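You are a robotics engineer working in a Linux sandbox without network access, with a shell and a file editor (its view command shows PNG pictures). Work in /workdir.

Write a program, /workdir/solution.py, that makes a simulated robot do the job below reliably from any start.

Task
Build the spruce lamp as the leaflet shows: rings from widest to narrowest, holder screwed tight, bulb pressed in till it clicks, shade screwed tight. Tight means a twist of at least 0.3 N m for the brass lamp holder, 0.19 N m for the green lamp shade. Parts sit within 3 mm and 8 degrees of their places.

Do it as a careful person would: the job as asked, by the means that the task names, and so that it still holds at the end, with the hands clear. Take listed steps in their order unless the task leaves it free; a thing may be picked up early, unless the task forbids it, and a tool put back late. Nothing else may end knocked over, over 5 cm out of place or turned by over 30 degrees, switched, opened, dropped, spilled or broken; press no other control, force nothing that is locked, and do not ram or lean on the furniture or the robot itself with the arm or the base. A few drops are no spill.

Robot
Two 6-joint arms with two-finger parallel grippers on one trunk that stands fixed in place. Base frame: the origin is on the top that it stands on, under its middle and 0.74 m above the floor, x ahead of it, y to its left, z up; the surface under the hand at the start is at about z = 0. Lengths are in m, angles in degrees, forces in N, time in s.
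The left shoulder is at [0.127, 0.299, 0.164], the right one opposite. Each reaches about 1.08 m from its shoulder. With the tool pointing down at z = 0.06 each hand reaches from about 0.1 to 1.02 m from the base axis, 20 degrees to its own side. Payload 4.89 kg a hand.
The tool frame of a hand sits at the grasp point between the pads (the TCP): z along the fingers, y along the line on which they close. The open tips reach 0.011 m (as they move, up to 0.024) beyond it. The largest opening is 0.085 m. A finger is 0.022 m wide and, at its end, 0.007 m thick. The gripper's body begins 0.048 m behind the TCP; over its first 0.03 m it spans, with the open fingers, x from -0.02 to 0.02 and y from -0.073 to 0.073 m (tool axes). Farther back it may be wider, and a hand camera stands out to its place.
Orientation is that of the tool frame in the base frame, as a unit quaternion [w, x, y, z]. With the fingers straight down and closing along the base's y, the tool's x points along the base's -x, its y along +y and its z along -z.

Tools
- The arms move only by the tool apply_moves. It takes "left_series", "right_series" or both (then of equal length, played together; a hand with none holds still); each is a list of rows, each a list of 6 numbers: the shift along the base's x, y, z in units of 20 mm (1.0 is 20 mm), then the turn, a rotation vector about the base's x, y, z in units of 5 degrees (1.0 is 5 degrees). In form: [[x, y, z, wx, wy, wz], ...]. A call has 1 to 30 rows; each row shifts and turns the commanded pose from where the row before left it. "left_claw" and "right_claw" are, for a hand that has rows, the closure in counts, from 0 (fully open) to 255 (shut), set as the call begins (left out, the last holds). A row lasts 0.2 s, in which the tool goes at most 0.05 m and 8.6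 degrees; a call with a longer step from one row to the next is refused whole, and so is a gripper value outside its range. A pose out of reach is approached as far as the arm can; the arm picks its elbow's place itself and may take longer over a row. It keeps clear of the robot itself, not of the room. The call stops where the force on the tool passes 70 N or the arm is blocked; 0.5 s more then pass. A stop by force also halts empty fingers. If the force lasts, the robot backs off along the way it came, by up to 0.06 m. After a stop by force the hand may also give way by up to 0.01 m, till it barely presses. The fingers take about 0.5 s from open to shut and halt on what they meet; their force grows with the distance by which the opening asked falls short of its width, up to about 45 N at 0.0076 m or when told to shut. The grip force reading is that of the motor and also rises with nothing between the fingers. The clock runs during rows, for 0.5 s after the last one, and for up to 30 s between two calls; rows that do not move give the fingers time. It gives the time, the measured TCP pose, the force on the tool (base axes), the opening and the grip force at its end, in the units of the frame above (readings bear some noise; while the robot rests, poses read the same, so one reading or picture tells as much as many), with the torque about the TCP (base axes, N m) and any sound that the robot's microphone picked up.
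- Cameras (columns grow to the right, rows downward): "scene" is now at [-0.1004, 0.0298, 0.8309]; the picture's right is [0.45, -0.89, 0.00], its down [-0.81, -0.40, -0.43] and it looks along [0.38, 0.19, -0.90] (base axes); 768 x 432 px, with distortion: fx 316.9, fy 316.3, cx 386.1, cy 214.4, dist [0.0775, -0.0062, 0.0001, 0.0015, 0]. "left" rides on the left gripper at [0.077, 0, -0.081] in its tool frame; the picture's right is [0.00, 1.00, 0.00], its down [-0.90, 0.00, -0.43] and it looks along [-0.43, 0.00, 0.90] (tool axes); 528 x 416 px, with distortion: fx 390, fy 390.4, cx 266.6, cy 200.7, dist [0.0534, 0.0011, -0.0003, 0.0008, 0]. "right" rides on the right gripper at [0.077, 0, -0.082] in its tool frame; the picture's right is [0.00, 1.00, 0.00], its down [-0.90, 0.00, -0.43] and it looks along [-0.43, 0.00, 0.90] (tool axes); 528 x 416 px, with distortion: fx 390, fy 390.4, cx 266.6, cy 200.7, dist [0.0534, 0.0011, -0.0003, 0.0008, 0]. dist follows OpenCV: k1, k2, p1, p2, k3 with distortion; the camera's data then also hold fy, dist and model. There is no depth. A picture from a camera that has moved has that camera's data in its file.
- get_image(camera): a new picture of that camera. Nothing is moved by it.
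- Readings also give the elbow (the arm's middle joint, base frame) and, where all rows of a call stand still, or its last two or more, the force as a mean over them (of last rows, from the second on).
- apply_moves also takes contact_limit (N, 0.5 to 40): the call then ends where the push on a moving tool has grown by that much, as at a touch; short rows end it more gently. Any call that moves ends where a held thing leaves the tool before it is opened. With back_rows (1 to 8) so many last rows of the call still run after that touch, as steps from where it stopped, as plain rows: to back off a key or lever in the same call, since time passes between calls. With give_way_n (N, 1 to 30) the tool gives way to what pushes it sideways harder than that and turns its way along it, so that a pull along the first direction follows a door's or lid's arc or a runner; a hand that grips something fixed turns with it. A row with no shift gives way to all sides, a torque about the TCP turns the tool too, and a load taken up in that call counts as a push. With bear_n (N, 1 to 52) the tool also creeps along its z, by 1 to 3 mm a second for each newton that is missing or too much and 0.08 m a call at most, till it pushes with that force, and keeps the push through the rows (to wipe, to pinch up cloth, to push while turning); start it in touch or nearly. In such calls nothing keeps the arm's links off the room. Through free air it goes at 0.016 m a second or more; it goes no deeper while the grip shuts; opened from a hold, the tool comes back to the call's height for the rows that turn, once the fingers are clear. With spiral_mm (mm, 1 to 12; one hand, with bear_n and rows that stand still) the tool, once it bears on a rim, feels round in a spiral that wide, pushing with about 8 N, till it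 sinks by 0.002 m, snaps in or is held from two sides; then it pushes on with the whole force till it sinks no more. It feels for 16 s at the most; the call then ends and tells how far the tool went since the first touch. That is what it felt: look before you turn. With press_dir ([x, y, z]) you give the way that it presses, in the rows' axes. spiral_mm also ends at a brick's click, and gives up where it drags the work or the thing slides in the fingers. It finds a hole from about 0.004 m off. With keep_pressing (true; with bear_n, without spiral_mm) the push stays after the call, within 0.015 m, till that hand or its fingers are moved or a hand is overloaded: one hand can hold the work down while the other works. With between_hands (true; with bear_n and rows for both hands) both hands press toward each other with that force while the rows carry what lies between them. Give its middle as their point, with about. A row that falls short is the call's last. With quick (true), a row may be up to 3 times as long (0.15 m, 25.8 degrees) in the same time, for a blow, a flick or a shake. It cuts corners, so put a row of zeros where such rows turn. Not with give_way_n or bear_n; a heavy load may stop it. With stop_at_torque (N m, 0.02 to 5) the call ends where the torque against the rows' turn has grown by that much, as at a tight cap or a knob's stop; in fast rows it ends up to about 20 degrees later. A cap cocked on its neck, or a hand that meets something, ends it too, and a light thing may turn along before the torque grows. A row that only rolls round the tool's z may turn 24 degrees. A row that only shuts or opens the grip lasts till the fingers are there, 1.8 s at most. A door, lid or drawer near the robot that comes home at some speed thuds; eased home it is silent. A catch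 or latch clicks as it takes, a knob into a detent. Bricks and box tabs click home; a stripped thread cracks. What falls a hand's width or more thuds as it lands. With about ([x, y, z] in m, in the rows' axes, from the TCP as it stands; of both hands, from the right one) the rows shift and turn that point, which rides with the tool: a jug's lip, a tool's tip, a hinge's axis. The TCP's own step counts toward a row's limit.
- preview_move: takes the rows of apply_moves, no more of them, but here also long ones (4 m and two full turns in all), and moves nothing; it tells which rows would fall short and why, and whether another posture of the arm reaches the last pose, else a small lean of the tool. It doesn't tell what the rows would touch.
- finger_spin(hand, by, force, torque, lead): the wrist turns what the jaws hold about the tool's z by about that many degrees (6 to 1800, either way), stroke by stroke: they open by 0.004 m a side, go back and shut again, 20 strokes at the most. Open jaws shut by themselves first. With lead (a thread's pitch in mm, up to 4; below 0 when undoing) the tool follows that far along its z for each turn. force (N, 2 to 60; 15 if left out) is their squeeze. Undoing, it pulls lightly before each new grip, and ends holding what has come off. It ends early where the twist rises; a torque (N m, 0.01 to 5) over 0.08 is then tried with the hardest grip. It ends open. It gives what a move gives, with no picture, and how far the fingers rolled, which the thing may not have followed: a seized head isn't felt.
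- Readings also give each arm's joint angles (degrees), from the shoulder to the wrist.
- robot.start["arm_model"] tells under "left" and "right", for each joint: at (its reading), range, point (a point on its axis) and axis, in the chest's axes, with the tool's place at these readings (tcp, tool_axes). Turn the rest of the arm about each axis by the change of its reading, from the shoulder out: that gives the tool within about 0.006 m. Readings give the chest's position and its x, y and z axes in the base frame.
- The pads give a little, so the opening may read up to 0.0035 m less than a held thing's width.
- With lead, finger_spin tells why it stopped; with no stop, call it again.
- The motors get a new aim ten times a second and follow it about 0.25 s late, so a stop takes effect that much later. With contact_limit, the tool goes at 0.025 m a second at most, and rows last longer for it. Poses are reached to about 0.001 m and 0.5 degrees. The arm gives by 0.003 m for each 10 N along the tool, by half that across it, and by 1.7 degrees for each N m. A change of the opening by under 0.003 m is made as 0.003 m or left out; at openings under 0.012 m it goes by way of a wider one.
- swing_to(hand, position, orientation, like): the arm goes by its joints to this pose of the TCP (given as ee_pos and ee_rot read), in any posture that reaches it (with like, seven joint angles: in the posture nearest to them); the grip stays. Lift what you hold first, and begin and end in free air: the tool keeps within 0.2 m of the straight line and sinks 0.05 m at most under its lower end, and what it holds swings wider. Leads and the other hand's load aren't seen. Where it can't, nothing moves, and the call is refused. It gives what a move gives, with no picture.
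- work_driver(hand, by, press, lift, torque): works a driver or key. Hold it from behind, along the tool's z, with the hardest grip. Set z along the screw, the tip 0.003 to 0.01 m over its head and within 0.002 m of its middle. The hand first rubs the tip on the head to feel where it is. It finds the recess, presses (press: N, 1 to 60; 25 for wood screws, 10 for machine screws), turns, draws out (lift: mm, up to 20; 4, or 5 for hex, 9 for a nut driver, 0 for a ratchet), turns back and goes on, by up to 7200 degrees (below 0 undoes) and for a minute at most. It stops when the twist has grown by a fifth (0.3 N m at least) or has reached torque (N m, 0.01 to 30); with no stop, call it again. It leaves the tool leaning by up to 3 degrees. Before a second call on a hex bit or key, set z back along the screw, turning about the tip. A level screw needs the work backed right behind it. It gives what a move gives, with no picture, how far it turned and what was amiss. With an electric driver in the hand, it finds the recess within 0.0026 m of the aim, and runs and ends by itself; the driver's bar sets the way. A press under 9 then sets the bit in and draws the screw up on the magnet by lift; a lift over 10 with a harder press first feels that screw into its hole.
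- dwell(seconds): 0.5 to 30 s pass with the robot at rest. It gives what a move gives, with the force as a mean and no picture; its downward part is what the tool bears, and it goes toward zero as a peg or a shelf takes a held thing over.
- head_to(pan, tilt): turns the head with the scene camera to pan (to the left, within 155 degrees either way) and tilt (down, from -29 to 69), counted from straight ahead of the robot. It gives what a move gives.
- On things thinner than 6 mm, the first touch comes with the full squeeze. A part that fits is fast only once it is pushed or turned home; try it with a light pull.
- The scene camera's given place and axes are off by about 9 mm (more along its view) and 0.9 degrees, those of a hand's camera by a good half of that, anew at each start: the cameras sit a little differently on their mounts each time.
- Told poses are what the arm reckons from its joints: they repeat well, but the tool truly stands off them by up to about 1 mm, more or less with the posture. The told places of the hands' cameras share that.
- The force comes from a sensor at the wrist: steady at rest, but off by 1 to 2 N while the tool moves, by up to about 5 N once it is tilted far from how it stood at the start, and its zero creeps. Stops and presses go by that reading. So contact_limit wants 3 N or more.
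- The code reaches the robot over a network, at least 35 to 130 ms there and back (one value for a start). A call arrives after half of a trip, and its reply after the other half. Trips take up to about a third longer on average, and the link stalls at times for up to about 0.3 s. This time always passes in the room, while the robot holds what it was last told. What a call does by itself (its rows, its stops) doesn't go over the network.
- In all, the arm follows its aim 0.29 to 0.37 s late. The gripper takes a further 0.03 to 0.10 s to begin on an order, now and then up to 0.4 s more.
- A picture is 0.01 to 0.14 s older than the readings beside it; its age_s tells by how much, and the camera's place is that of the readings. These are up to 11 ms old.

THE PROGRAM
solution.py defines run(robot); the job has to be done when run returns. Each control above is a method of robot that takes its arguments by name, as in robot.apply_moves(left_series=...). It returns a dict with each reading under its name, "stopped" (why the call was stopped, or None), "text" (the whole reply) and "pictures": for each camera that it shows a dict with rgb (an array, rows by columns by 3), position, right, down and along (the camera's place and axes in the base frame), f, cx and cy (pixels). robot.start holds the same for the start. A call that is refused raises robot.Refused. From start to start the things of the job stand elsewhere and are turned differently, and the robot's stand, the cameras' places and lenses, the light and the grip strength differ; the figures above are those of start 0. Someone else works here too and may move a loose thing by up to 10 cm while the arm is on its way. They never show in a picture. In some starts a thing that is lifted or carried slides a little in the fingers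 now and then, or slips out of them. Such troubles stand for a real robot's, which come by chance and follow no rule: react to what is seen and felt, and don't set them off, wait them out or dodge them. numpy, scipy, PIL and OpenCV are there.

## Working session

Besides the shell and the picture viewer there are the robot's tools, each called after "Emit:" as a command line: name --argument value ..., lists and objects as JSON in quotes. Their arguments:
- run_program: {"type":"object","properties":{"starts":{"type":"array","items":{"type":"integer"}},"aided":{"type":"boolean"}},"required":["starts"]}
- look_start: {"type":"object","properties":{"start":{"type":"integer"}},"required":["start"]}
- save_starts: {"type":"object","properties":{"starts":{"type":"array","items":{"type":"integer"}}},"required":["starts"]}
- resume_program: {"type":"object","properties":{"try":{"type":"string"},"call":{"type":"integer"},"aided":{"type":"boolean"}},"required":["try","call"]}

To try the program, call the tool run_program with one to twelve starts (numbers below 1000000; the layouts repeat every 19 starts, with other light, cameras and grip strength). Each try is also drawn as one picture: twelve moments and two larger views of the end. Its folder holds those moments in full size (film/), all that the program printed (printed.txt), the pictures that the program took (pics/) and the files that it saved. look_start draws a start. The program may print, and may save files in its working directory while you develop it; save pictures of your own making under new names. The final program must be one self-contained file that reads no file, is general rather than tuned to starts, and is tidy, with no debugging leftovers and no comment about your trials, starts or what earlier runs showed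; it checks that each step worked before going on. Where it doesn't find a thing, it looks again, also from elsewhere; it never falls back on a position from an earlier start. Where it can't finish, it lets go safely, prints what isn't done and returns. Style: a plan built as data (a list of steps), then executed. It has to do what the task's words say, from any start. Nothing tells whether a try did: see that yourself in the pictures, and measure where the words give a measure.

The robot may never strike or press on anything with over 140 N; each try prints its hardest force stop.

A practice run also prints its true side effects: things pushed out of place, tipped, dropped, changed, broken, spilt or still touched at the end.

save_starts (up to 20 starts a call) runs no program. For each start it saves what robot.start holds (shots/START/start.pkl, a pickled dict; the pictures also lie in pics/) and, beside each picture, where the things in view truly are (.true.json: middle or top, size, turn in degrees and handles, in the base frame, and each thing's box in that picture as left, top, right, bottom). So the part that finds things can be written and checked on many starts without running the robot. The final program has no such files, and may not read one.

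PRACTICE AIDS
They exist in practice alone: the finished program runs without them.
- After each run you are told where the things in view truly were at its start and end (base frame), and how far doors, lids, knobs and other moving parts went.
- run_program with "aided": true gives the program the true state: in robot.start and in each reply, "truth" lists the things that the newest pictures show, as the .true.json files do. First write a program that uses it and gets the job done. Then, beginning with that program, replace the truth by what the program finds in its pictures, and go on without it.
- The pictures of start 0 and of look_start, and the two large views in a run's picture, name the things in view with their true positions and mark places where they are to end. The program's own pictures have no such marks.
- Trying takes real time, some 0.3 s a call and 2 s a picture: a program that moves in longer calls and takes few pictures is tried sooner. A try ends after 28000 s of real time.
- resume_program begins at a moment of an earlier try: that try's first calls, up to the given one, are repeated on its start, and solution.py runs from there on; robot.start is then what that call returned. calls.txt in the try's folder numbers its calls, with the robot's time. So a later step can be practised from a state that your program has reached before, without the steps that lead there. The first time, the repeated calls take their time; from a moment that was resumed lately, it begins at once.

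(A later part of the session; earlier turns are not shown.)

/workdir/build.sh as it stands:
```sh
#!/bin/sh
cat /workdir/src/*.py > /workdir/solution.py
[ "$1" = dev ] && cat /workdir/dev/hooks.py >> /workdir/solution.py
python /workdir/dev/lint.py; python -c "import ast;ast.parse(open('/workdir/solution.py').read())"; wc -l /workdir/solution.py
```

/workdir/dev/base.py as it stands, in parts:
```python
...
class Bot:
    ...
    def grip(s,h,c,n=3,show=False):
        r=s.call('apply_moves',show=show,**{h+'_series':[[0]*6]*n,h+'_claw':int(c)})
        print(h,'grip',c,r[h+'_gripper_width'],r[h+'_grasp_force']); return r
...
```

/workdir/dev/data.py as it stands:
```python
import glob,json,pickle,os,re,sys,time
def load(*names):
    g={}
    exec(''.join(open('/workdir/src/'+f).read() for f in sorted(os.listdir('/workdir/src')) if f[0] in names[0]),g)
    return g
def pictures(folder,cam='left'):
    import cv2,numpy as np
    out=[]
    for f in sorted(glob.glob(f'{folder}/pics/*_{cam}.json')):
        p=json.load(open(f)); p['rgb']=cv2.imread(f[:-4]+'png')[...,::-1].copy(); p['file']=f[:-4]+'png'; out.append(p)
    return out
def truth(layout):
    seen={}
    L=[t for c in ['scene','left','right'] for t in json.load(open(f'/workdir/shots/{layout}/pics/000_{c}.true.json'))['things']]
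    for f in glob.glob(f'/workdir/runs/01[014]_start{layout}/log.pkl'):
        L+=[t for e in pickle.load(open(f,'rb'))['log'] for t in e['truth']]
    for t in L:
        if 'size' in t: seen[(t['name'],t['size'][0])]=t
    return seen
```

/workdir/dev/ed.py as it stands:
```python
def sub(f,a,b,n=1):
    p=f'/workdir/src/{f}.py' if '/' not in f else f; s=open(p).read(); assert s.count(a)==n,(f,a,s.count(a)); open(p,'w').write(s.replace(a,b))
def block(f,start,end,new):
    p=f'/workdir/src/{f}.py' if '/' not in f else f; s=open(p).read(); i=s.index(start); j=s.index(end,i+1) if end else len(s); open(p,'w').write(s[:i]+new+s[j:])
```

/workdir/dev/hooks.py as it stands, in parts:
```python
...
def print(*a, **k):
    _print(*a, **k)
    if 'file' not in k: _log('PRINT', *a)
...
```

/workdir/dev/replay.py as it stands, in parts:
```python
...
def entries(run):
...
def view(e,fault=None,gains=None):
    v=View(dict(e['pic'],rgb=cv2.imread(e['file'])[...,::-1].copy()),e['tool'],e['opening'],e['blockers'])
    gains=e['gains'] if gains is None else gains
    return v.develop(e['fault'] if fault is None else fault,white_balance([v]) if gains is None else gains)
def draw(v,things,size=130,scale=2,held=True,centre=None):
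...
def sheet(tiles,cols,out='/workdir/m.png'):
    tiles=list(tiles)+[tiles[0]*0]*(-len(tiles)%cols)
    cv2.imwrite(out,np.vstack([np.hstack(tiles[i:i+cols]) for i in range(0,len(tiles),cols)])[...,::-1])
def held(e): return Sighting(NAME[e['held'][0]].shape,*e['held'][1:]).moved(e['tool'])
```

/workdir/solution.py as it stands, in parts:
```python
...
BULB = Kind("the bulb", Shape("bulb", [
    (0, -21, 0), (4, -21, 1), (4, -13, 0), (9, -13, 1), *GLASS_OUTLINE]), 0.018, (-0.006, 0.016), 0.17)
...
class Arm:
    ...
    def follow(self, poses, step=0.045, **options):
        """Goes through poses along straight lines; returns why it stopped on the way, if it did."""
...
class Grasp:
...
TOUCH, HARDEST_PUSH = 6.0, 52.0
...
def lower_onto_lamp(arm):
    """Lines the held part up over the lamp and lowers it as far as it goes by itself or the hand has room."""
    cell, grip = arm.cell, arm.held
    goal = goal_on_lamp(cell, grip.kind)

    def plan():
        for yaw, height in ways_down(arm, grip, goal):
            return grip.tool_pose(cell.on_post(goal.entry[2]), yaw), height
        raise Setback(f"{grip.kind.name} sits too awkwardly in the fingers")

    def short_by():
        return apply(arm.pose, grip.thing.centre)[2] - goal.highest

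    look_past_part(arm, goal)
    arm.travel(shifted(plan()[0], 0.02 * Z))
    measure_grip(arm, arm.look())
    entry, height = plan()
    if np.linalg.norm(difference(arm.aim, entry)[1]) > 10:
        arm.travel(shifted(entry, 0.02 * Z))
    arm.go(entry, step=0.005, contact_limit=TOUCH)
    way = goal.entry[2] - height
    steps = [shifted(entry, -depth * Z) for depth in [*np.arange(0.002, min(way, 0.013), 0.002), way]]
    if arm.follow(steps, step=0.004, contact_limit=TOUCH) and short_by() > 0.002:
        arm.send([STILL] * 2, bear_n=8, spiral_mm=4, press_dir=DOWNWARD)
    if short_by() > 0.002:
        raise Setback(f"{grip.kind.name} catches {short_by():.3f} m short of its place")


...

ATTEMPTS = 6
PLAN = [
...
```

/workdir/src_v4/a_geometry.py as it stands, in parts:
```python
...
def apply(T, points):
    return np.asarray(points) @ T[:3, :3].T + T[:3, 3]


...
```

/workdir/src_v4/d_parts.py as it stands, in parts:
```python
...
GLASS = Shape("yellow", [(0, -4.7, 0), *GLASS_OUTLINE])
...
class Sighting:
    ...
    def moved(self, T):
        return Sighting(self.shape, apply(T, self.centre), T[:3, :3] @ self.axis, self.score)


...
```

Emit:
run_program --starts '[181,194,213,200,211,212,204,206,207,209,210,203]' --aided true

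```text
start 181: the program ran to its end; ended at 636 s after 433 calls; force stops 0; side effects: none; picture: runs/031_start181/film.png
truly, at the start (base frame, m): porcelain scale ring middle [0.329, 0.44, 0.016], turned 21.0 degrees; porcelain scale ring middle [0.594, 0.373, 0.02], turned 29.0 degrees; porcelain scale ring middle [0.612, 0.463, 0.015], turned -76.0 degrees; porcelain scale ring middle [0.55, 0.497, 0.02], turned 169.0 degrees; brass lamp holder middle [0.397, 0.145, 0.026], turned -10.0 degrees; yellow push-in bulb middle [0.387, 0.248, 0.021], turned 90.0 degrees; green lamp shade middle [0.268, 0.048, 0.042], turned -119.0 degrees; lamp foot middle [0.34, 0.299, 0.078], turned -139.0 degrees; lamp work board middle [0.36, 0.277, 0.01], turned -139.0 degrees; lamp leaflet middle [0.536, 0.066, 0.133], turned -140.0 degrees
truly, at the end (base frame, m): porcelain scale ring middle [0.34, 0.299, 0.042], turned 43.0 degrees; porcelain scale ring middle [0.34, 0.299, 0.058], turned 166.0 degrees; porcelain scale ring middle [0.341, 0.299, 0.074], turned 16.0 degrees; porcelain scale ring middle [0.34, 0.299, 0.09], turned -104.0 degrees; porcelain scale ring middle [0.34, 0.299, 0.106], turned -123.0 degrees; brass lamp holder middle [0.34, 0.299, 0.144], turned -5.0 degrees; yellow push-in bulb middle [0.34, 0.299, 0.17], turned -43.0 degrees; green lamp shade middle [0.34, 0.299, 0.174], turned -73.0 degrees; lamp leaflet middle [0.536, 0.066, 0.133], turned -140.0 degrees; lamp foot middle [0.34, 0.299, 0.078], turned -139.0 degrees; lamp work board middle [0.36, 0.277, 0.01], turned -139.0 degrees
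put the bulb in the holder: the bulb has not gone into the holder
The lamp is built.

start 194: the program ran to its end; ended at 508 s after 342 calls; force stops 0; side effects: none; picture: runs/031_start194/film.png
truly, at the start (base frame, m): porcelain scale ring middle [0.564, 0.332, 0.02], turned 90.0 degrees; porcelain scale ring middle [0.155, 0.125, 0.02], turned -121.0 degrees; porcelain scale ring middle [0.423, 0.381, 0.02], turned -46.0 degrees; porcelain scale ring middle [0.253, 0.315, 0.02], turned 145.0 degrees; porcelain scale ring middle [0.062, 0.117, 0.02], turned -39.0 degrees; porcelain scale ring middle [0.481, 0.353, 0.02], turned -5.0 degrees; brass lamp holder middle [0.419, 0.16, 0.026], turned -52.0 degrees; yellow push-in bulb middle [0.362, 0.012, 0.009], turned 115.0 degrees; green lamp shade middle [0.182, -0.043, 0.042], turned 115.0 degrees; lamp leaflet middle [0.518, 0.019, 0.133], turned -133.0 degrees; lamp foot middle [0.292, 0.226, 0.078], turned -133.0 degrees; lamp work board middle [0.314, 0.206, 0.01], turned -133.0 degrees
truly, at the end (base frame, m): porcelain scale ring middle [0.292, 0.226, 0.042], turned 57.0 degrees; porcelain scale ring middle [0.292, 0.226, 0.058], turned -90.0 degrees; porcelain scale ring middle [0.292, 0.226, 0.074], turned -69.0 degrees; porcelain scale ring middle [0.292, 0.226, 0.09], turned 129.0 degrees; porcelain scale ring middle [0.292, 0.226, 0.106], turned 0.0 degrees; brass lamp holder middle [0.292, 0.226, 0.144], turned -58.0 degrees; yellow push-in bulb middle [0.292, 0.226, 0.17], turned -109.0 degrees; green lamp shade middle [0.292, 0.226, 0.174], turned 161.0 degrees; lamp leaflet middle [0.518, 0.019, 0.133], turned -133.0 degrees; lamp foot middle [0.292,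 0.226, 0.078], turned -133.0 degrees
The lamp is built.

start 213: the program ran to its end; ended at 479 s after 342 calls; force stops 0; side effects: none; picture: runs/031_start213/film.png
truly, at the start (base frame, m): porcelain scale ring middle [0.564, 0.332, 0.02], turned 90.0 degrees; porcelain scale ring middle [0.155, 0.125, 0.02], turned -121.0 degrees; porcelain scale ring middle [0.423, 0.381, 0.02], turned -46.0 degrees; porcelain scale ring middle [0.253, 0.315, 0.02], turned 145.0 degrees; porcelain scale ring middle [0.062, 0.117, 0.02], turned -39.0 degrees; porcelain scale ring middle [0.481, 0.353, 0.02], turned -5.0 degrees; brass lamp holder middle [0.419, 0.16, 0.026], turned -52.0 degrees; yellow push-in bulb middle [0.362, 0.012, 0.009], turned 115.0 degrees; green lamp shade middle [0.182, -0.043, 0.042], turned 115.0 degrees; lamp leaflet middle [0.518, 0.019, 0.133], turned -133.0 degrees; lamp work board middle [0.314, 0.206, 0.01], turned -133.0 degrees; lamp foot middle [0.292, 0.226, 0.078], turned -133.0 degrees
truly, at the end (base frame, m): porcelain scale ring middle [0.292, 0.227, 0.042], turned 60.0 degrees; porcelain scale ring middle [0.292, 0.226, 0.058], turned -90.0 degrees; porcelain scale ring middle [0.292, 0.226, 0.074], turned -84.0 degrees; porcelain scale ring middle [0.292, 0.226, 0.09], turned 128.0 degrees; porcelain scale ring middle [0.292, 0.227, 0.106], turned 10.0 degrees; brass lamp holder middle [0.292, 0.226, 0.144], turned -57.0 degrees; yellow push-in bulb middle [0.292, 0.226, 0.17], turned -103.0 degrees; green lamp shade middle [0.292, 0.226, 0.174], turned 160.0 degrees; lamp leaflet middle [0.518, 0.019, 0.133], turned -133.0 degrees; lamp foot middle [0.292, 0.226, 0.078], turned -133.0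 degrees
The lamp is built.

start 200: the program ran to its end; ended at 537 s after 345 calls; force stops 0; side effects: none; picture: runs/031_start200/film.png
truly, at the start (base frame, m): porcelain scale ring middle [0.329, 0.44, 0.016], turned 21.0 degrees; porcelain scale ring middle [0.198, 0.21, 0.02], turned 146.0 degrees; porcelain scale ring middle [0.594, 0.373, 0.02], turned 29.0 degrees; porcelain scale ring middle [0.612, 0.463, 0.015], turned -76.0 degrees; porcelain scale ring middle [0.55, 0.497, 0.02], turned 169.0 degrees; brass lamp holder middle [0.397, 0.145, 0.026], turned -10.0 degrees; yellow push-in bulb middle [0.387, 0.248, 0.021], turned 90.0 degrees; green lamp shade middle [0.268, 0.048, 0.042], turned -119.0 degrees; lamp foot middle [0.34, 0.299, 0.078], turned -139.0 degrees; lamp work board middle [0.36, 0.277, 0.01], turned -139.0 degrees; lamp leaflet middle [0.536, 0.066, 0.133], turned -140.0 degrees
truly, at the end (base frame, m): porcelain scale ring middle [0.339, 0.3, 0.042], turned 42.0 degrees; porcelain scale ring middle [0.34, 0.299, 0.058], turned 165.0 degrees; porcelain scale ring middle [0.34, 0.3, 0.074], turned 15.0 degrees; porcelain scale ring middle [0.34, 0.3, 0.09], turned -105.0 degrees; porcelain scale ring middle [0.34, 0.3, 0.106], turned -134.0 degrees; brass lamp holder middle [0.34, 0.299, 0.144], turned 5.0 degrees; yellow push-in bulb middle [0.34, 0.299, 0.17], turned -30.0 degrees; green lamp shade middle [0.34, 0.299, 0.174], turned -71.0 degrees; lamp leaflet middle [0.536, 0.066, 0.133], turned -140.0 degrees; lamp foot middle [0.34, 0.299, 0.078], turned -139.0 degrees; lamp work board middle [0.36, 0.277, 0.01], turned -139.0 degrees
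The lamp is built.

start 211: the program ran to its end; ended at 442 s after 300 calls; force stops 0; side effects: none; picture: runs/031_start211/film.png
truly, at the start (base frame, m): porcelain scale ring middle [0.341, 0.405, 0.02], turned -16.0 degrees; porcelain scale ring middle [0.049, 0.127, 0.02], turned -33.0 degrees; porcelain scale ring middle [0.543, 0.302, 0.015], turned -33.0 degrees; porcelain scale ring middle [0.437, 0.317, 0.02], turned 53.0 degrees; porcelain scale ring middle [0.072, 0.209, 0.02], turned -133.0 degrees; porcelain scale ring middle [0.444, 0.465, 0.02], turned 85.0 degrees; brass lamp holder middle [0.386, 0.152, 0.02], turned 179.0 degrees; yellow push-in bulb middle [0.122, 0.059, 0.021], turned 163.0 degrees; green lamp shade middle [0.287, 0.153, 0.042], turned -143.0 degrees; lamp leaflet middle [0.467, 0.034, 0.133], turned -137.0 degrees; lamp foot middle [0.248, 0.267, 0.078], turned -137.0 degrees; lamp work board middle [0.269, 0.246, 0.01], turned -137.0 degrees
truly, at the end (base frame, m): porcelain scale ring middle [0.248, 0.268, 0.042], turned -59.0 degrees; porcelain scale ring middle [0.249, 0.268, 0.058], turned 8.0 degrees; porcelain scale ring middle [0.248, 0.268, 0.074], turned -50.0 degrees; porcelain scale ring middle [0.248, 0.268, 0.09], turned 44.0 degrees; porcelain scale ring middle [0.248, 0.268, 0.106], turned -79.0 degrees; brass lamp holder middle [0.248, 0.268, 0.144], turned -172.0 degrees; yellow push-in bulb middle [0.248, 0.268, 0.17], turned -1.0 degrees; green lamp shade middle [0.248, 0.268, 0.174], turned -105.0 degrees; lamp leaflet middle [0.467, 0.034, 0.133], turned -137.0 degrees
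The lamp is built.

start 212: the program ran to its end; ended at 480 s after 310 calls; force stops 0; side effects: none; picture: runs/031_start212/film.png
truly, at the start (base frame, m): porcelain scale ring middle [0.439, 0.3, 0.02], turned -160.0 degrees; porcelain scale ring middle [0.349, 0.407, 0.02], turned 25.0 degrees; porcelain scale ring middle [0.54, 0.309, 0.02], turned -37.0 degrees; porcelain scale ring middle [0.16, 0.277, 0.02], turned -7.0 degrees; porcelain scale ring middle [0.516, 0.426, 0.02], turned 25.0 degrees; brass lamp holder middle [0.444, 0.172, 0.021], turned -172.0 degrees; yellow push-in bulb middle [0.381, 0.237, 0.021], turned -162.0 degrees; green lamp shade middle [0.34, 0.121, 0.042], turned -125.0 degrees; lamp leaflet middle [0.452, -0.019, 0.133], turned -136.0 degrees; lamp work board middle [0.304, 0.238, 0.01], turned -135.0 degrees; lamp foot middle [0.283, 0.259, 0.078], turned -135.0 degrees
truly, at the end (base frame, m): porcelain scale ring middle [0.283, 0.259, 0.042], turned -166.0 degrees; porcelain scale ring middle [0.283, 0.259, 0.058], turned 63.0 degrees; porcelain scale ring middle [0.282, 0.259, 0.074], turned -10.0 degrees; porcelain scale ring middle [0.282, 0.259, 0.09], turned -50.0 degrees; porcelain scale ring middle [0.283, 0.259, 0.106], turned 26.0 degrees; brass lamp holder middle [0.282, 0.259, 0.144], turned -180.0 degrees; yellow push-in bulb middle [0.282, 0.259, 0.17], turned 8.0 degrees; green lamp shade middle [0.282, 0.259, 0.174], turned -98.0 degrees
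The lamp is built.

start 204: the program ran to its end; ended at 595 s after 355 calls; force stops 0; side effects: none; picture: runs/031_start204/film.png
truly, at the start (base frame, m): porcelain scale ring middle [0.364, 0.44, 0.02], turned -105.0 degrees; porcelain scale ring middle [0.152, 0.235, 0.02], turned -34.0 degrees; porcelain scale ring middle [0.586, 0.483, 0.02], turned -132.0 degrees; porcelain scale ring middle [0.587, 0.324, 0.02], turned -136.0 degrees; porcelain scale ring middle [0.449, 0.397, 0.02], turned -86.0 degrees; porcelain scale ring middle [0.629, 0.408, 0.02], turned 55.0 degrees; brass lamp holder middle [0.534, 0.272, 0.026], turned 83.0 degrees; yellow push-in bulb middle [0.466, 0.176, 0.009], turned 149.0 degrees; green lamp shade middle [0.349, 0.152, 0.042], turned 11.0 degrees; lamp leaflet middle [0.501, 0.004, 0.133], turned -140.0 degrees; lamp foot middle [0.348, 0.306, 0.078], turned -139.0 degrees; lamp work board middle [0.368, 0.283, 0.01], turned -139.0 degrees
truly, at the end (base frame, m): porcelain scale ring middle [0.348, 0.306, 0.042], turned -139.0 degrees; porcelain scale ring middle [0.348, 0.306, 0.058], turned -15.0 degrees; porcelain scale ring middle [0.348, 0.306, 0.074], turned -143.0 degrees; porcelain scale ring middle [0.348, 0.306, 0.09], turned -143.0 degrees; porcelain scale ring middle [0.349, 0.306, 0.106], turned -107.0 degrees; brass lamp holder middle [0.348, 0.306, 0.144], turned 65.0 degrees; yellow push-in bulb middle [0.348, 0.306, 0.17], turned -45.0 degrees; green lamp shade middle [0.348, 0.306, 0.174], turned 35.0 degrees; lamp foot middle [0.348, 0.306, 0.078], turned -140.0 degrees; lamp work board middle [0.368, 0.283, 0.01], turned -139.0 degrees; lamp leaflet middle [0.501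, 0.004, 0.133], turned -140.0 degrees
The lamp is built.

start 206: the program ran to its end; ended at 464 s after 303 calls; force stops 0; side effects: none; picture: runs/031_start206/film.png
truly, at the start (base frame, m): porcelain scale ring middle [0.547, 0.41, 0.019], turned 126.0 degrees; porcelain scale ring middle [0.018, 0.148, 0.015], turned -144.0 degrees; porcelain scale ring middle [0.518, 0.227, 0.02], turned 34.0 degrees; porcelain scale ring middle [0.08, 0.193, 0.016], turned -108.0 degrees; porcelain scale ring middle [0.441, 0.431, 0.02], turned -103.0 degrees; brass lamp holder middle [0.261, -0.034, 0.02], turned 113.0 degrees; yellow push-in bulb middle [0.282, 0.141, 0.021], turned 76.0 degrees; green lamp shade middle [0.386, 0.134, 0.042], turned -12.0 degrees; lamp leaflet middle [0.567, 0.051, 0.133], turned -141.0 degrees; lamp foot middle [0.294, 0.237, 0.078], turned -138.0 degrees; lamp work board middle [0.313, 0.215, 0.01], turned -138.0 degrees
truly, at the end (base frame, m): porcelain scale ring middle [0.294, 0.237, 0.042], turned 98.0 degrees; porcelain scale ring middle [0.294, 0.237, 0.058], turned -62.0 degrees; porcelain scale ring middle [0.294, 0.237, 0.074], turned 27.0 degrees; porcelain scale ring middle [0.294, 0.237, 0.09], turned 38.0 degrees; porcelain scale ring middle [0.294, 0.237, 0.106], turned -57.0 degrees; brass lamp holder middle [0.294, 0.237, 0.144], turned 135.0 degrees; yellow push-in bulb middle [0.294, 0.237, 0.17], turned 21.0 degrees; green lamp shade middle [0.294, 0.237, 0.174], turned 8.0 degrees; lamp leaflet middle [0.567, 0.051, 0.133], turned -141.0 degrees; lamp foot middle [0.294, 0.237, 0.078], turned -138.0 degrees
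The lamp is built.

start 207: the program ran to its end; ended at 489 s after 346 calls; force stops 0; side effects: none; picture: runs/031_start207/film.png
truly, at the start (base frame, m): porcelain scale ring middle [0.584, 0.231, 0.016], turned 151.0 degrees; porcelain scale ring middle [0.117, 0.133, 0.02], turned 44.0 degrees; porcelain scale ring middle [0.361, 0.393, 0.02], turned -69.0 degrees; porcelain scale ring middle [0.562, 0.322, 0.02], turned -43.0 degrees; porcelain scale ring middle [0.161, 0.254, 0.016], turned -104.0 degrees; porcelain scale ring middle [0.538, 0.47, 0.02], turned 95.0 degrees; brass lamp holder middle [0.29, -0.01, 0.02], turned 8.0 degrees; yellow push-in bulb middle [0.357, 0.09, 0.021], turned 175.0 degrees; green lamp shade middle [0.249, 0.1, 0.042], turned -164.0 degrees; lamp leaflet middle [0.548, 0.002, 0.133], turned -140.0 degrees
truly, at the end (base frame, m): porcelain scale ring middle [0.331, 0.25, 0.042], turned 158.0 degrees; porcelain scale ring middle [0.331, 0.25, 0.058], turned 89.0 degrees; porcelain scale ring middle [0.331, 0.25, 0.074], turned -91.0 degrees; porcelain scale ring middle [0.33, 0.25, 0.09], turned -47.0 degrees; porcelain scale ring middle [0.331, 0.25, 0.106], turned -73.0 degrees; brass lamp holder middle [0.331, 0.25, 0.144], turned 32.0 degrees; yellow push-in bulb middle [0.331, 0.25, 0.17], turned 18.0 degrees; green lamp shade middle [0.331, 0.25, 0.174], turned -127.0 degrees; lamp foot middle [0.331, 0.25, 0.078], turned -141.0 degrees; lamp leaflet middle [0.548, 0.002, 0.133], turned -140.0 degrees; lamp work board middle [0.35, 0.228, 0.01], turned -141.0 degrees
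put the holder on the post: the holder slipped out of the fingers
The lamp is built.

start 209: the program ran to its end; ended at 477 s after 302 calls; force stops 0; side effects: none; picture: runs/031_start209/film.png
truly, at the start (base frame, m): porcelain scale ring middle [0.453, 0.3, 0.02], turned 127.0 degrees; porcelain scale ring middle [0.095, 0.091, 0.02], turned -176.0 degrees; porcelain scale ring middle [0.118, 0.233, 0.02], turned -115.0 degrees; porcelain scale ring middle [0.43, 0.41, 0.02], turned 55.0 degrees; brass lamp holder middle [0.317, 0.116, 0.026], turned -179.0 degrees; yellow push-in bulb middle [0.276, 0.054, 0.021], turned -166.0 degrees; green lamp shade middle [0.237, 0.002, 0.042], turned 38.0 degrees; lamp leaflet middle [0.503, 0.064, 0.133], turned -133.0 degrees; lamp work board middle [0.298, 0.241, 0.01], turned -134.0 degrees; lamp foot middle [0.276, 0.262, 0.078], turned -134.0 degrees
truly, at the end (base frame, m): porcelain scale ring middle [0.277, 0.262, 0.042], turned 122.0 degrees; porcelain scale ring middle [0.277, 0.262, 0.058], turned -120.0 degrees; porcelain scale ring middle [0.277, 0.263, 0.074], turned 166.0 degrees; porcelain scale ring middle [0.277, 0.263, 0.09], turned -131.0 degrees; porcelain scale ring middle [0.277, 0.262, 0.106], turned -93.0 degrees; brass lamp holder middle [0.277, 0.262, 0.144], turned -173.0 degrees; yellow push-in bulb middle [0.277, 0.262, 0.17], turned -15.0 degrees; green lamp shade middle [0.277, 0.262, 0.174], turned 87.0 degrees; lamp leaflet middle [0.503, 0.064, 0.133], turned -133.0 degrees
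The lamp is built.

start 210: the program ran to its end; ended at 465 s after 293 calls; force stops 0; side effects: none; picture: runs/031_start210/film.png
truly, at the start (base frame, m): porcelain scale ring middle [0.593, 0.455, 0.02], turned -68.0 degrees; porcelain scale ring middle [0.176, 0.285, 0.016], turned -35.0 degrees; porcelain scale ring middle [0.498, 0.343, 0.02], turned 37.0 degrees; porcelain scale ring middle [0.462, 0.434, 0.02], turned 48.0 degrees; porcelain scale ring middle [0.299, 0.216, 0.02], turned -135.0 degrees; brass lamp holder middle [0.547, 0.241, 0.014], turned 8.0 degrees; yellow push-in bulb middle [0.44, 0.214, 0.021], turned -162.0 degrees; green lamp shade middle [0.35, 0.076, 0.042], turned 111.0 degrees; lamp foot middle [0.342, 0.29, 0.078], turned -134.0 degrees; lamp work board middle [0.364, 0.269, 0.01], turned -134.0 degrees; lamp leaflet middle [0.57, 0.065, 0.133], turned -134.0 degrees
truly, at the end (base frame, m): porcelain scale ring middle [0.343, 0.29, 0.042], turned -75.0 degrees; porcelain scale ring middle [0.343, 0.29, 0.058], turned 5.0 degrees; porcelain scale ring middle [0.343, 0.29, 0.074], turned 24.0 degrees; porcelain scale ring middle [0.343, 0.29, 0.09], turned -109.0 degrees; porcelain scale ring middle [0.343, 0.29, 0.106], turned 21.0 degrees; brass lamp holder middle [0.342, 0.29, 0.144], turned 20.0 degrees; yellow push-in bulb middle [0.342, 0.29, 0.17], turned 9.0 degrees; green lamp shade middle [0.342, 0.29, 0.174], turned 142.0 degrees; lamp leaflet middle [0.57, 0.065, 0.133], turned -134.0 degrees; lamp foot middle [0.342, 0.29, 0.078], turned -135.0 degrees; lamp work board middle [0.364, 0.269, 0.01], turned -135.0 degrees
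The lamp is built.

start 203: the program ran to its end; ended at 562 s after 395 calls; force stops 0; side effects: none; picture: runs/031_start203/film.png
truly, at the start (base frame, m): porcelain scale ring middle [0.384, 0.336, 0.02], turned -57.0 degrees; porcelain scale ring middle [0.198, 0.143, 0.02], turned -65.0 degrees; porcelain scale ring middle [0.276, 0.33, 0.017], turned 53.0 degrees; porcelain scale ring middle [0.543, 0.402, 0.02], turned -136.0 degrees; porcelain scale ring middle [0.294, 0.144, 0.02], turned -14.0 degrees; porcelain scale ring middle [0.529, 0.275, 0.02], turned 121.0 degrees; brass lamp holder middle [0.383, 0.099, 0.026], turned -107.0 degrees; yellow push-in bulb middle [0.429, 0.166, 0.021], turned 93.0 degrees; green lamp shade middle [0.241, 0.041, 0.042], turned -135.0 degrees; lamp leaflet middle [0.529, 0.008, 0.133], turned -146.0 degrees; lamp foot middle [0.332, 0.235, 0.078], turned -141.0 degrees; lamp work board middle [0.351, 0.212, 0.01], turned -141.0 degrees
truly, at the end (base frame, m): porcelain scale ring middle [0.333, 0.236, 0.042], turned -85.0 degrees; porcelain scale ring middle [0.333, 0.236, 0.058], turned -7.0 degrees; porcelain scale ring middle [0.333, 0.236, 0.074], turned 82.0 degrees; porcelain scale ring middle [0.333, 0.236, 0.09], turned -163.0 degrees; porcelain scale ring middle [0.333, 0.236, 0.106], turned -3.0 degrees; brass lamp holder middle [0.332, 0.236, 0.144], turned -113.0 degrees; yellow push-in bulb middle [0.332, 0.236, 0.17], turned -16.0 degrees; green lamp shade middle [0.332, 0.236, 0.174], turned -98.0 degrees; lamp leaflet middle [0.529, 0.008, 0.133], turned -146.0 degrees; lamp foot middle [0.332, 0.236, 0.078], turned -141.0 degrees; lamp work board middle [0.351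, 0.212, 0.01], turned -141.0 degrees
put ring 2 on the post: ring 2 slipped out of the fingers
put ring 2 on the post: ring 2 slipped out of the fingers
put ring 2 on the post: the fingers closed to 0.0000 m, which is not the width of ring 2
The lamp is built.
```

```bash
cd /workdir; awk '/approach left the bulb|approach none|roll_clear/{f=1} f' runs/031_start181/log.txt | grep -n -i -E "bulb|press|socket|roll_clear|set_down|spiral|lower_onto" | tail -32 | cut -c1-190; echo; grep -E "ring 2|slip|left the|closed" runs/031_start203/log.txt | cut -c1-200 | head -24;  echo; grep -B4 -A3 "slipped" runs/031_start207/log.txt | cut -c1-200 | head
```

```text
4: 188.2 set_down p [189.7 209.6  61.9] lean 65
5: 224.3 find_loose #35 fault [ 3.9  2.8 -3.9] 5 0.73 e1.2 | 6 0.72 e0.1 | holder 0.62 e0.1 | bulb 0.77 e0.8 t90/90 | shade 0.63 e0.6
12: 250.0 lower_onto_lamp z 0.1082 F [-1.  -0.5  0.3]
20: 275.2 lower_onto_lamp z 0.1241 F [0.  0.1 0. ]
28: 298.8 lower_onto_lamp z 0.1487 F [-0.4 -1.1  3.9]
36: 385.8 approach left the bulb lean 15 in hand [-8.  -0.  21.4] [57.3  0. ] spare 6
38: 392.8 measure_grip #54 the bulb in hand [-8.2  0.3 22.3] [57.3  0.2] tilt 90.1 score 0.73 err [ 1.2  0.2 -0.3] true tilt 90
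40: 401.4 measure_grip #55 the bulb in hand [-13.2   0.4  22.2] [57.3  0.3] tilt 0.3 score 0.69 err [-3.9  0.7 -1.6] true tilt 0
41: 403.6 measure_grip #56 the bulb in hand [-13.5   0.3  22. ] [57.3  0.3] tilt 0.4 score 0.83 err [-3.6  0.1 -2.1] true tilt 0
43: 407.3 lower_onto_lamp z 0.1768 F [-3.1  3.2 -0.4]
44: 447.9 press_till_click False 
45: 447.9 is_socketed #57 False
46: 447.9 PRINT put the bulb in the holder: the bulb has not gone into the holder
47: 461.4 set_down p [427.9 422.5 102.3] lean 0
48: 487.0 find_loose #65 fault [ 3.9  2.8 -3.9] bulb 0.56 e0.7 t90/90 | shade 0.60 e0.6
49: 493.1 approach left the bulb lean 10 in hand [-4.9  0.  20.3] [56.4 -0. ] spare 16
51: 500.3 measure_grip #67 the bulb in hand [-4.4  0.1 20.8] [56.4 -0.2] tilt 89.9 score 0.82 err [-0.8 -0.3  0.8] true tilt 90
53: 503.9 measure_grip #68 the bulb in hand [-4.7  0.2 20.6] [56.5 -0.1] tilt 0.3 score 0.90 err [0.7 0.3 1. ] true tilt 0
54: 506.1 measure_grip #69 the bulb in hand [-4.7  0.3 20.6] [56.5 -0. ] tilt 0.2 score 0.91 err [1.4 0.5 1. ] true tilt 0
56: 528.0 send lower_onto_lamp ['bear_n', 'spiral_mm', 'press_dir']   p [360.7 299.3 180. ] roll -0 F [-4.1  1.6  5.4] Tz 0.43 w 0.0172 | chest axes: [[1.0, 0.0, 0.0001], [0.0, 1.0, 0.0001],
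57: 528.0 lower_onto_lamp z 0.1719 F [-4.1  1.6  5.4]
59: 541.9 press_till_click True 
60: 548.5 sight_on_lamp #70 the bulb z 0.1725 tilt 0.2 score 0.53 err [0.6 1.  2.5] true tilt 0
68: 571.0 lower_onto_lamp z 0.1808 F [-2.  -1.   0.7]

  71.6 approach left ring 2 lean 0 in hand [ 0.   0.  15.6] [ 0. -0.] spare 16
  79.0 PRINT put ring 2 on the post: ring 2 slipped out of the fingers
 115.6 approach left ring 2 lean 0 in hand [-0.  -0.  15.6] [ 0. -0.] spare 16
 123.5 PRINT put ring 2 on the post: ring 2 slipped out of the fingers
 159.2 approach left ring 2 lean 0 in hand [-0.   0.  15.6] [0. 0.] spare 16
 165.0 PRINT put ring 2 on the post: the fingers closed to 0.0000 m, which is not the width of ring 2
 203.8 approach left ring 2 lean 0 in hand [ 0.  -0.  15.6] [-0.  0.] spare 16
 211.9 measure_grip #41 ring 2 in hand [-0.3  0.4 16.3] [-0.5  0.6] tilt 0.6 score 0.76 err [ 0.3 -0.3 -0.2] true tilt 0
 214.7 measure_grip #42 ring 2 in hand [-0.5  0.5 16.5] [-0.6  0.5] tilt 0.3 score 0.61 err [ 0.2  0.1 -0.8] true tilt 0
 216.3 measure_grip #43 ring 2 in hand [-0.4  0.4 16.1] [-0.8  0.8] tilt 0.4 score 0.62 err [0.7 0.2 0.6] true tilt 1
 340.2 approach left the holder lean 0 in hand [ 0.   0.  11.6] [0. 0.] spare 16
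 441.8 approach left the bulb lean 10 in hand [-4.9 -0.  20.3] [56.4  0. ] spare 16
 482.0 approach left the shade lean 0 in hand [ 0.   0.  17.9] [-0.  0.] spare 16

 201.8 lower_onto_lamp z 0.1236 F [-0.1 -0.1 -0.3]
 206.1 stack_top #37 0.1300
 211.0 approach left the holder lean 25 in hand [-0.   0.  11.6] [-0.  0.] spare 16
 216.9 send set_opening ['left_claw']   p [292.7 -15.9  30.2] roll 7 F [ 0.1 -0.2  0.7] Tz 0.05 w 0.0389
 218.3 PRINT put the holder on the post: the holder slipped out of the fingers
 247.8 find_loose #46 fault [3.9 1.  4.4] holder 0.68 e0.7 t28/26 | bulb 0.75 e0.7 t90/90 | shade 0.68 e0.3
 255.1 approach left the holder lean 28 in hand [-0.   0.  11.6] [-0. -0.] spare 16
 261.2 send set_opening ['left_claw']   p [293.7  -9.   31.3] roll -19 F [1.3 0.7 0.3] Tz 0.1 w 0.0389
```

```bash
cd /workdir && for d in runs/031_*; do echo $d $(grep -E "turn_stroke True" $d/log.txt | awk '{print $(NF-1), $NF, "|"}') $(grep -c snap $d/log.txt) $(grep -o -E "thud|crack" $d/log.txt | sort | uniq -c); done
```

```text
runs/031_start181 46 50 | 30 30 | 1
runs/031_start194 44 47 | 29 33 | 1
runs/031_start200 46 44 | 33 34 | 1
runs/031_start203 49 47 | 27 28 | 1
runs/031_start204 45 46 | 30 32 | 1
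runs/031_start206 43 43 | 28 32 | 1
runs/031_start207 50 54 | 32 34 | 1
runs/031_start209 50 54 | 26 31 | 1
runs/031_start210 45 45 | 29 31 | 1
runs/031_start211 48 51 | 30 31 | 1
runs/031_start212 48 49 | 28 33 | 1
runs/031_start213 43 44 | 29 31 | 1
```

```bash
cd /workdir && for d in runs/023_* runs/024_* runs/03*; do python - $d <<'EOF'
import sys,re
L=open(sys.argv[1]+'/log.txt').read().split('\n'); s=''; on=False
for l in L:
    if 'approach' in l: on='left the bulb' in l
    if not on: continue
    if 'measure_grip' in l: err=re.search(r'err.*',l); err=err and re.sub(r'\s+',' ',err.group(0)[4:].replace('true tilt','t'))
    if 'stopped in row' in l and 'follow' in l: s+=' stop'
    if 'spiral' in l: s+=' SPIRAL'
    if ' lower_onto_lamp z' in l: s+=f' {err} z'+l.split()[3]
    if 'press_till_click' in l: s+=' '+l.split()[2]+';'
print(sys.argv[1][5:].replace('start',''),s)
EOF
done | grep -E "stop|False"
```

```text
023_19  stop SPIRAL [ 2.6 -0. 2.4] t 2 z0.1734 press_till_click;
023_2  stop SPIRAL [ 2.2 -0.1 0.9] t 6 z0.1725 press_till_click;
023_21  stop SPIRAL stop [0.6 0.3 1.2] t 1 z0.1725 press_till_click;
023_23  stop [-1.3 0.2 1.5] t 1 z0.1725 press_till_click;
023_28  stop SPIRAL [2.5 0.7 0.5] t 10 z0.1727 press_till_click;
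023_3  stop SPIRAL [ 0.7 -0.2 1. ] t 0 z0.1722 stop [ 0.1 -0.2 0.7] t 0 z0.1718 stop [0.2 0. 1.4] t 1 z0.1722 press_till_click;
024_40  stop [1. 0.4 0.2] t 0 z0.1767 press_till_click; True;
024_9  [-0.6 0.1 0.1] t 0 z0.1713 stop False; stop [-0.4 0.1 0. ] t 0 z0.1713 stop press_till_click; True;
030_161  stop SPIRAL [3. 1.2 0.5] t 11 z0.1728 False; True;
030_182  stop [ 1.8 -0.4 0.7] t 1 z0.1770 True;
031_181  stop [-3.6 0.1 -2.1] t 0 z0.1768 False; stop SPIRAL [1.4 0.5 1. ] t 0 z0.1719 True;
031_194  stop [0.5 0.5 0.6] t 0 z0.1720 True;
031_204  stop stop [1.4 0.3 0.6] t 0 z0.1765 True;
031_206  stop SPIRAL [2.6 0.4 0.7] t 0 z0.1719 True;
031_207  stop [-0.1 -0.3 0.1] t 0 z0.1769 True;
031_210  stop SPIRAL [ 0.5 -0.3 0.8] t 1 z0.1713 True;
031_213  stop stop [-0.2 0.6 1.1] t 1 z0.1728 True;
```

```bash
cd /workdir/dev && cat > t.py <<'EOF'
from replay import *
E=entries('031_start181'); T=[]
for i in (54,55,56,57):
    e=E[i]; v=view(e); t=e['truth'].get('the bulb'); h=held(E[min(i+1,57)]).moved(np.linalg.inv(E[min(i+1,57)]['tool'])).moved(e['tool'])
    print(i,'true in hand',apply(np.linalg.inv(e['tool']),t['centre'])*1000,t['tilt'],'tool z',e['tool'][:3,2]*10)
    T.append(draw(v,[replace(h,shape=GLASS)],size=150,scale=2))
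sheet(T,4)
EOF
python t.py | head
```

```text
54 true in hand [-9.4  0.4 22. ] 90 tool z [ 0.   2.6 -9.7]
55 true in hand [-11.6  -0.2  18.3] 0 tool z [-10.    0.1   0. ]
56 true in hand [-11.4   0.2  18.4] 0 tool z [-10.    0.1   0. ]
57 true in hand [-1.   0.4 17.6] 7 tool z [-10.    0.    0.1]
```

View /workdir/m.png

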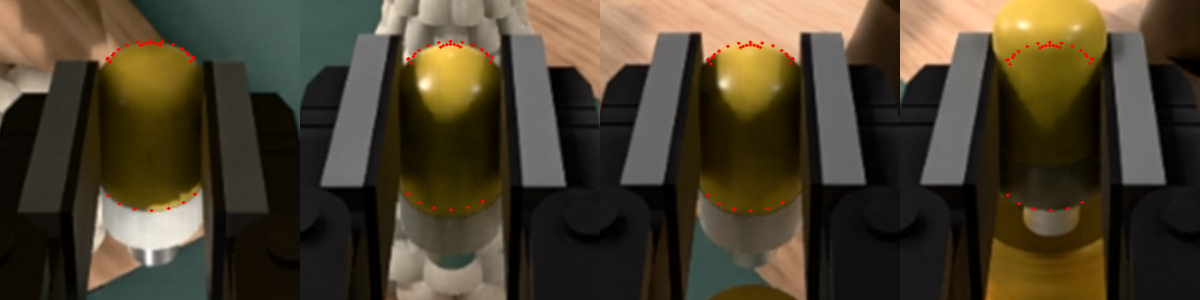

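```bash
cd /workdir && cat > /tmp/e3.py <<'EOF'
import sys; sys.path.insert(0,'dev')
from ed import *
sub('i_skills','''    if arm.follow(steps, step=0.004, contact_limit=TOUCH) and short_by() > 0.002:
''','''    touched = arm.follow(steps, step=0.004, contact_limit=TOUCH)
    if touched and short_by() > (-0.001 if grip.kind is BULB else 0.002):
''')
sub('j_plan','ATTEMPTS = 6','ATTEMPTS = 8')
EOF
python /tmp/e3.py; ./build.sh; grep -n -i -E "truth|open\(|pickle|debug|trial run|start [0-9]|#" solution.py | grep -v -- "# ----" | head; awk 'length>120' solution.py | wc -l; tail -45 solution.py | head -22; cat dev/lint.py
```

```text
1737 /workdir/solution.py
0


# ----------------------------------------------------------------------------- the plan

ATTEMPTS = 8
PLAN = [
    ("find the parts", get_ready),
    *[(f"put {ring.name} on the post", put_on, ring) for ring in RINGS],
    ("put the holder on the post", put_on, HOLDER),
    ("screw the holder tight", screw_tight, HOLDER, 0.3),
    ("put the bulb in the holder", put_on, BULB),
    ("press the bulb in till it clicks", press_home),
    ("put the shade on the holder", put_on, SHADE),
    ("screw the shade tight", screw_tight, SHADE, 0.19),
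    ("take the hands away", stand_clear),
]


def carry_out(cell, name, action, *arguments):
    """Does one step. After a setback it makes things safe, looks over the bench again and tries anew."""
    for attempt in range(ATTEMPTS):
        try:
import ast,builtins,symtable,re,glob
src=''.join(open(f).read() for f in sorted(glob.glob('/workdir/src/*.py')))
top=symtable.symtable(src,'s','exec'); G={s.get_name() for s in top.get_symbols() if s.is_assigned() or s.is_imported()}|set(dir(builtins))
def walk(t):
    for s in t.get_symbols():
        if s.is_global() and s.is_referenced() and s.get_name() not in G: print('undefined',s.get_name(),'in',t.get_name())
    for c in t.get_children(): walk(c)
def used(t,n): return any(n in c.get_identifiers() or used(c,n) for c in t.get_children())
walk(top)
tree=ast.parse(src)
names=[n.name for n in ast.walk(tree) if isinstance(n,(ast.FunctionDef,ast.ClassDef))]+[s.get_name() for s in top.get_symbols() if s.is_assigned() or s.is_imported()]
for n in set(names):
    if len(re.findall(r'\b'+n+r'\b',src))<2 and n not in('run',) and not n.startswith('__'): print('unused',n)
for i,l in enumerate(src.split('\n')):
    if len(l)>120: print('long',i+1,l[:60])
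```

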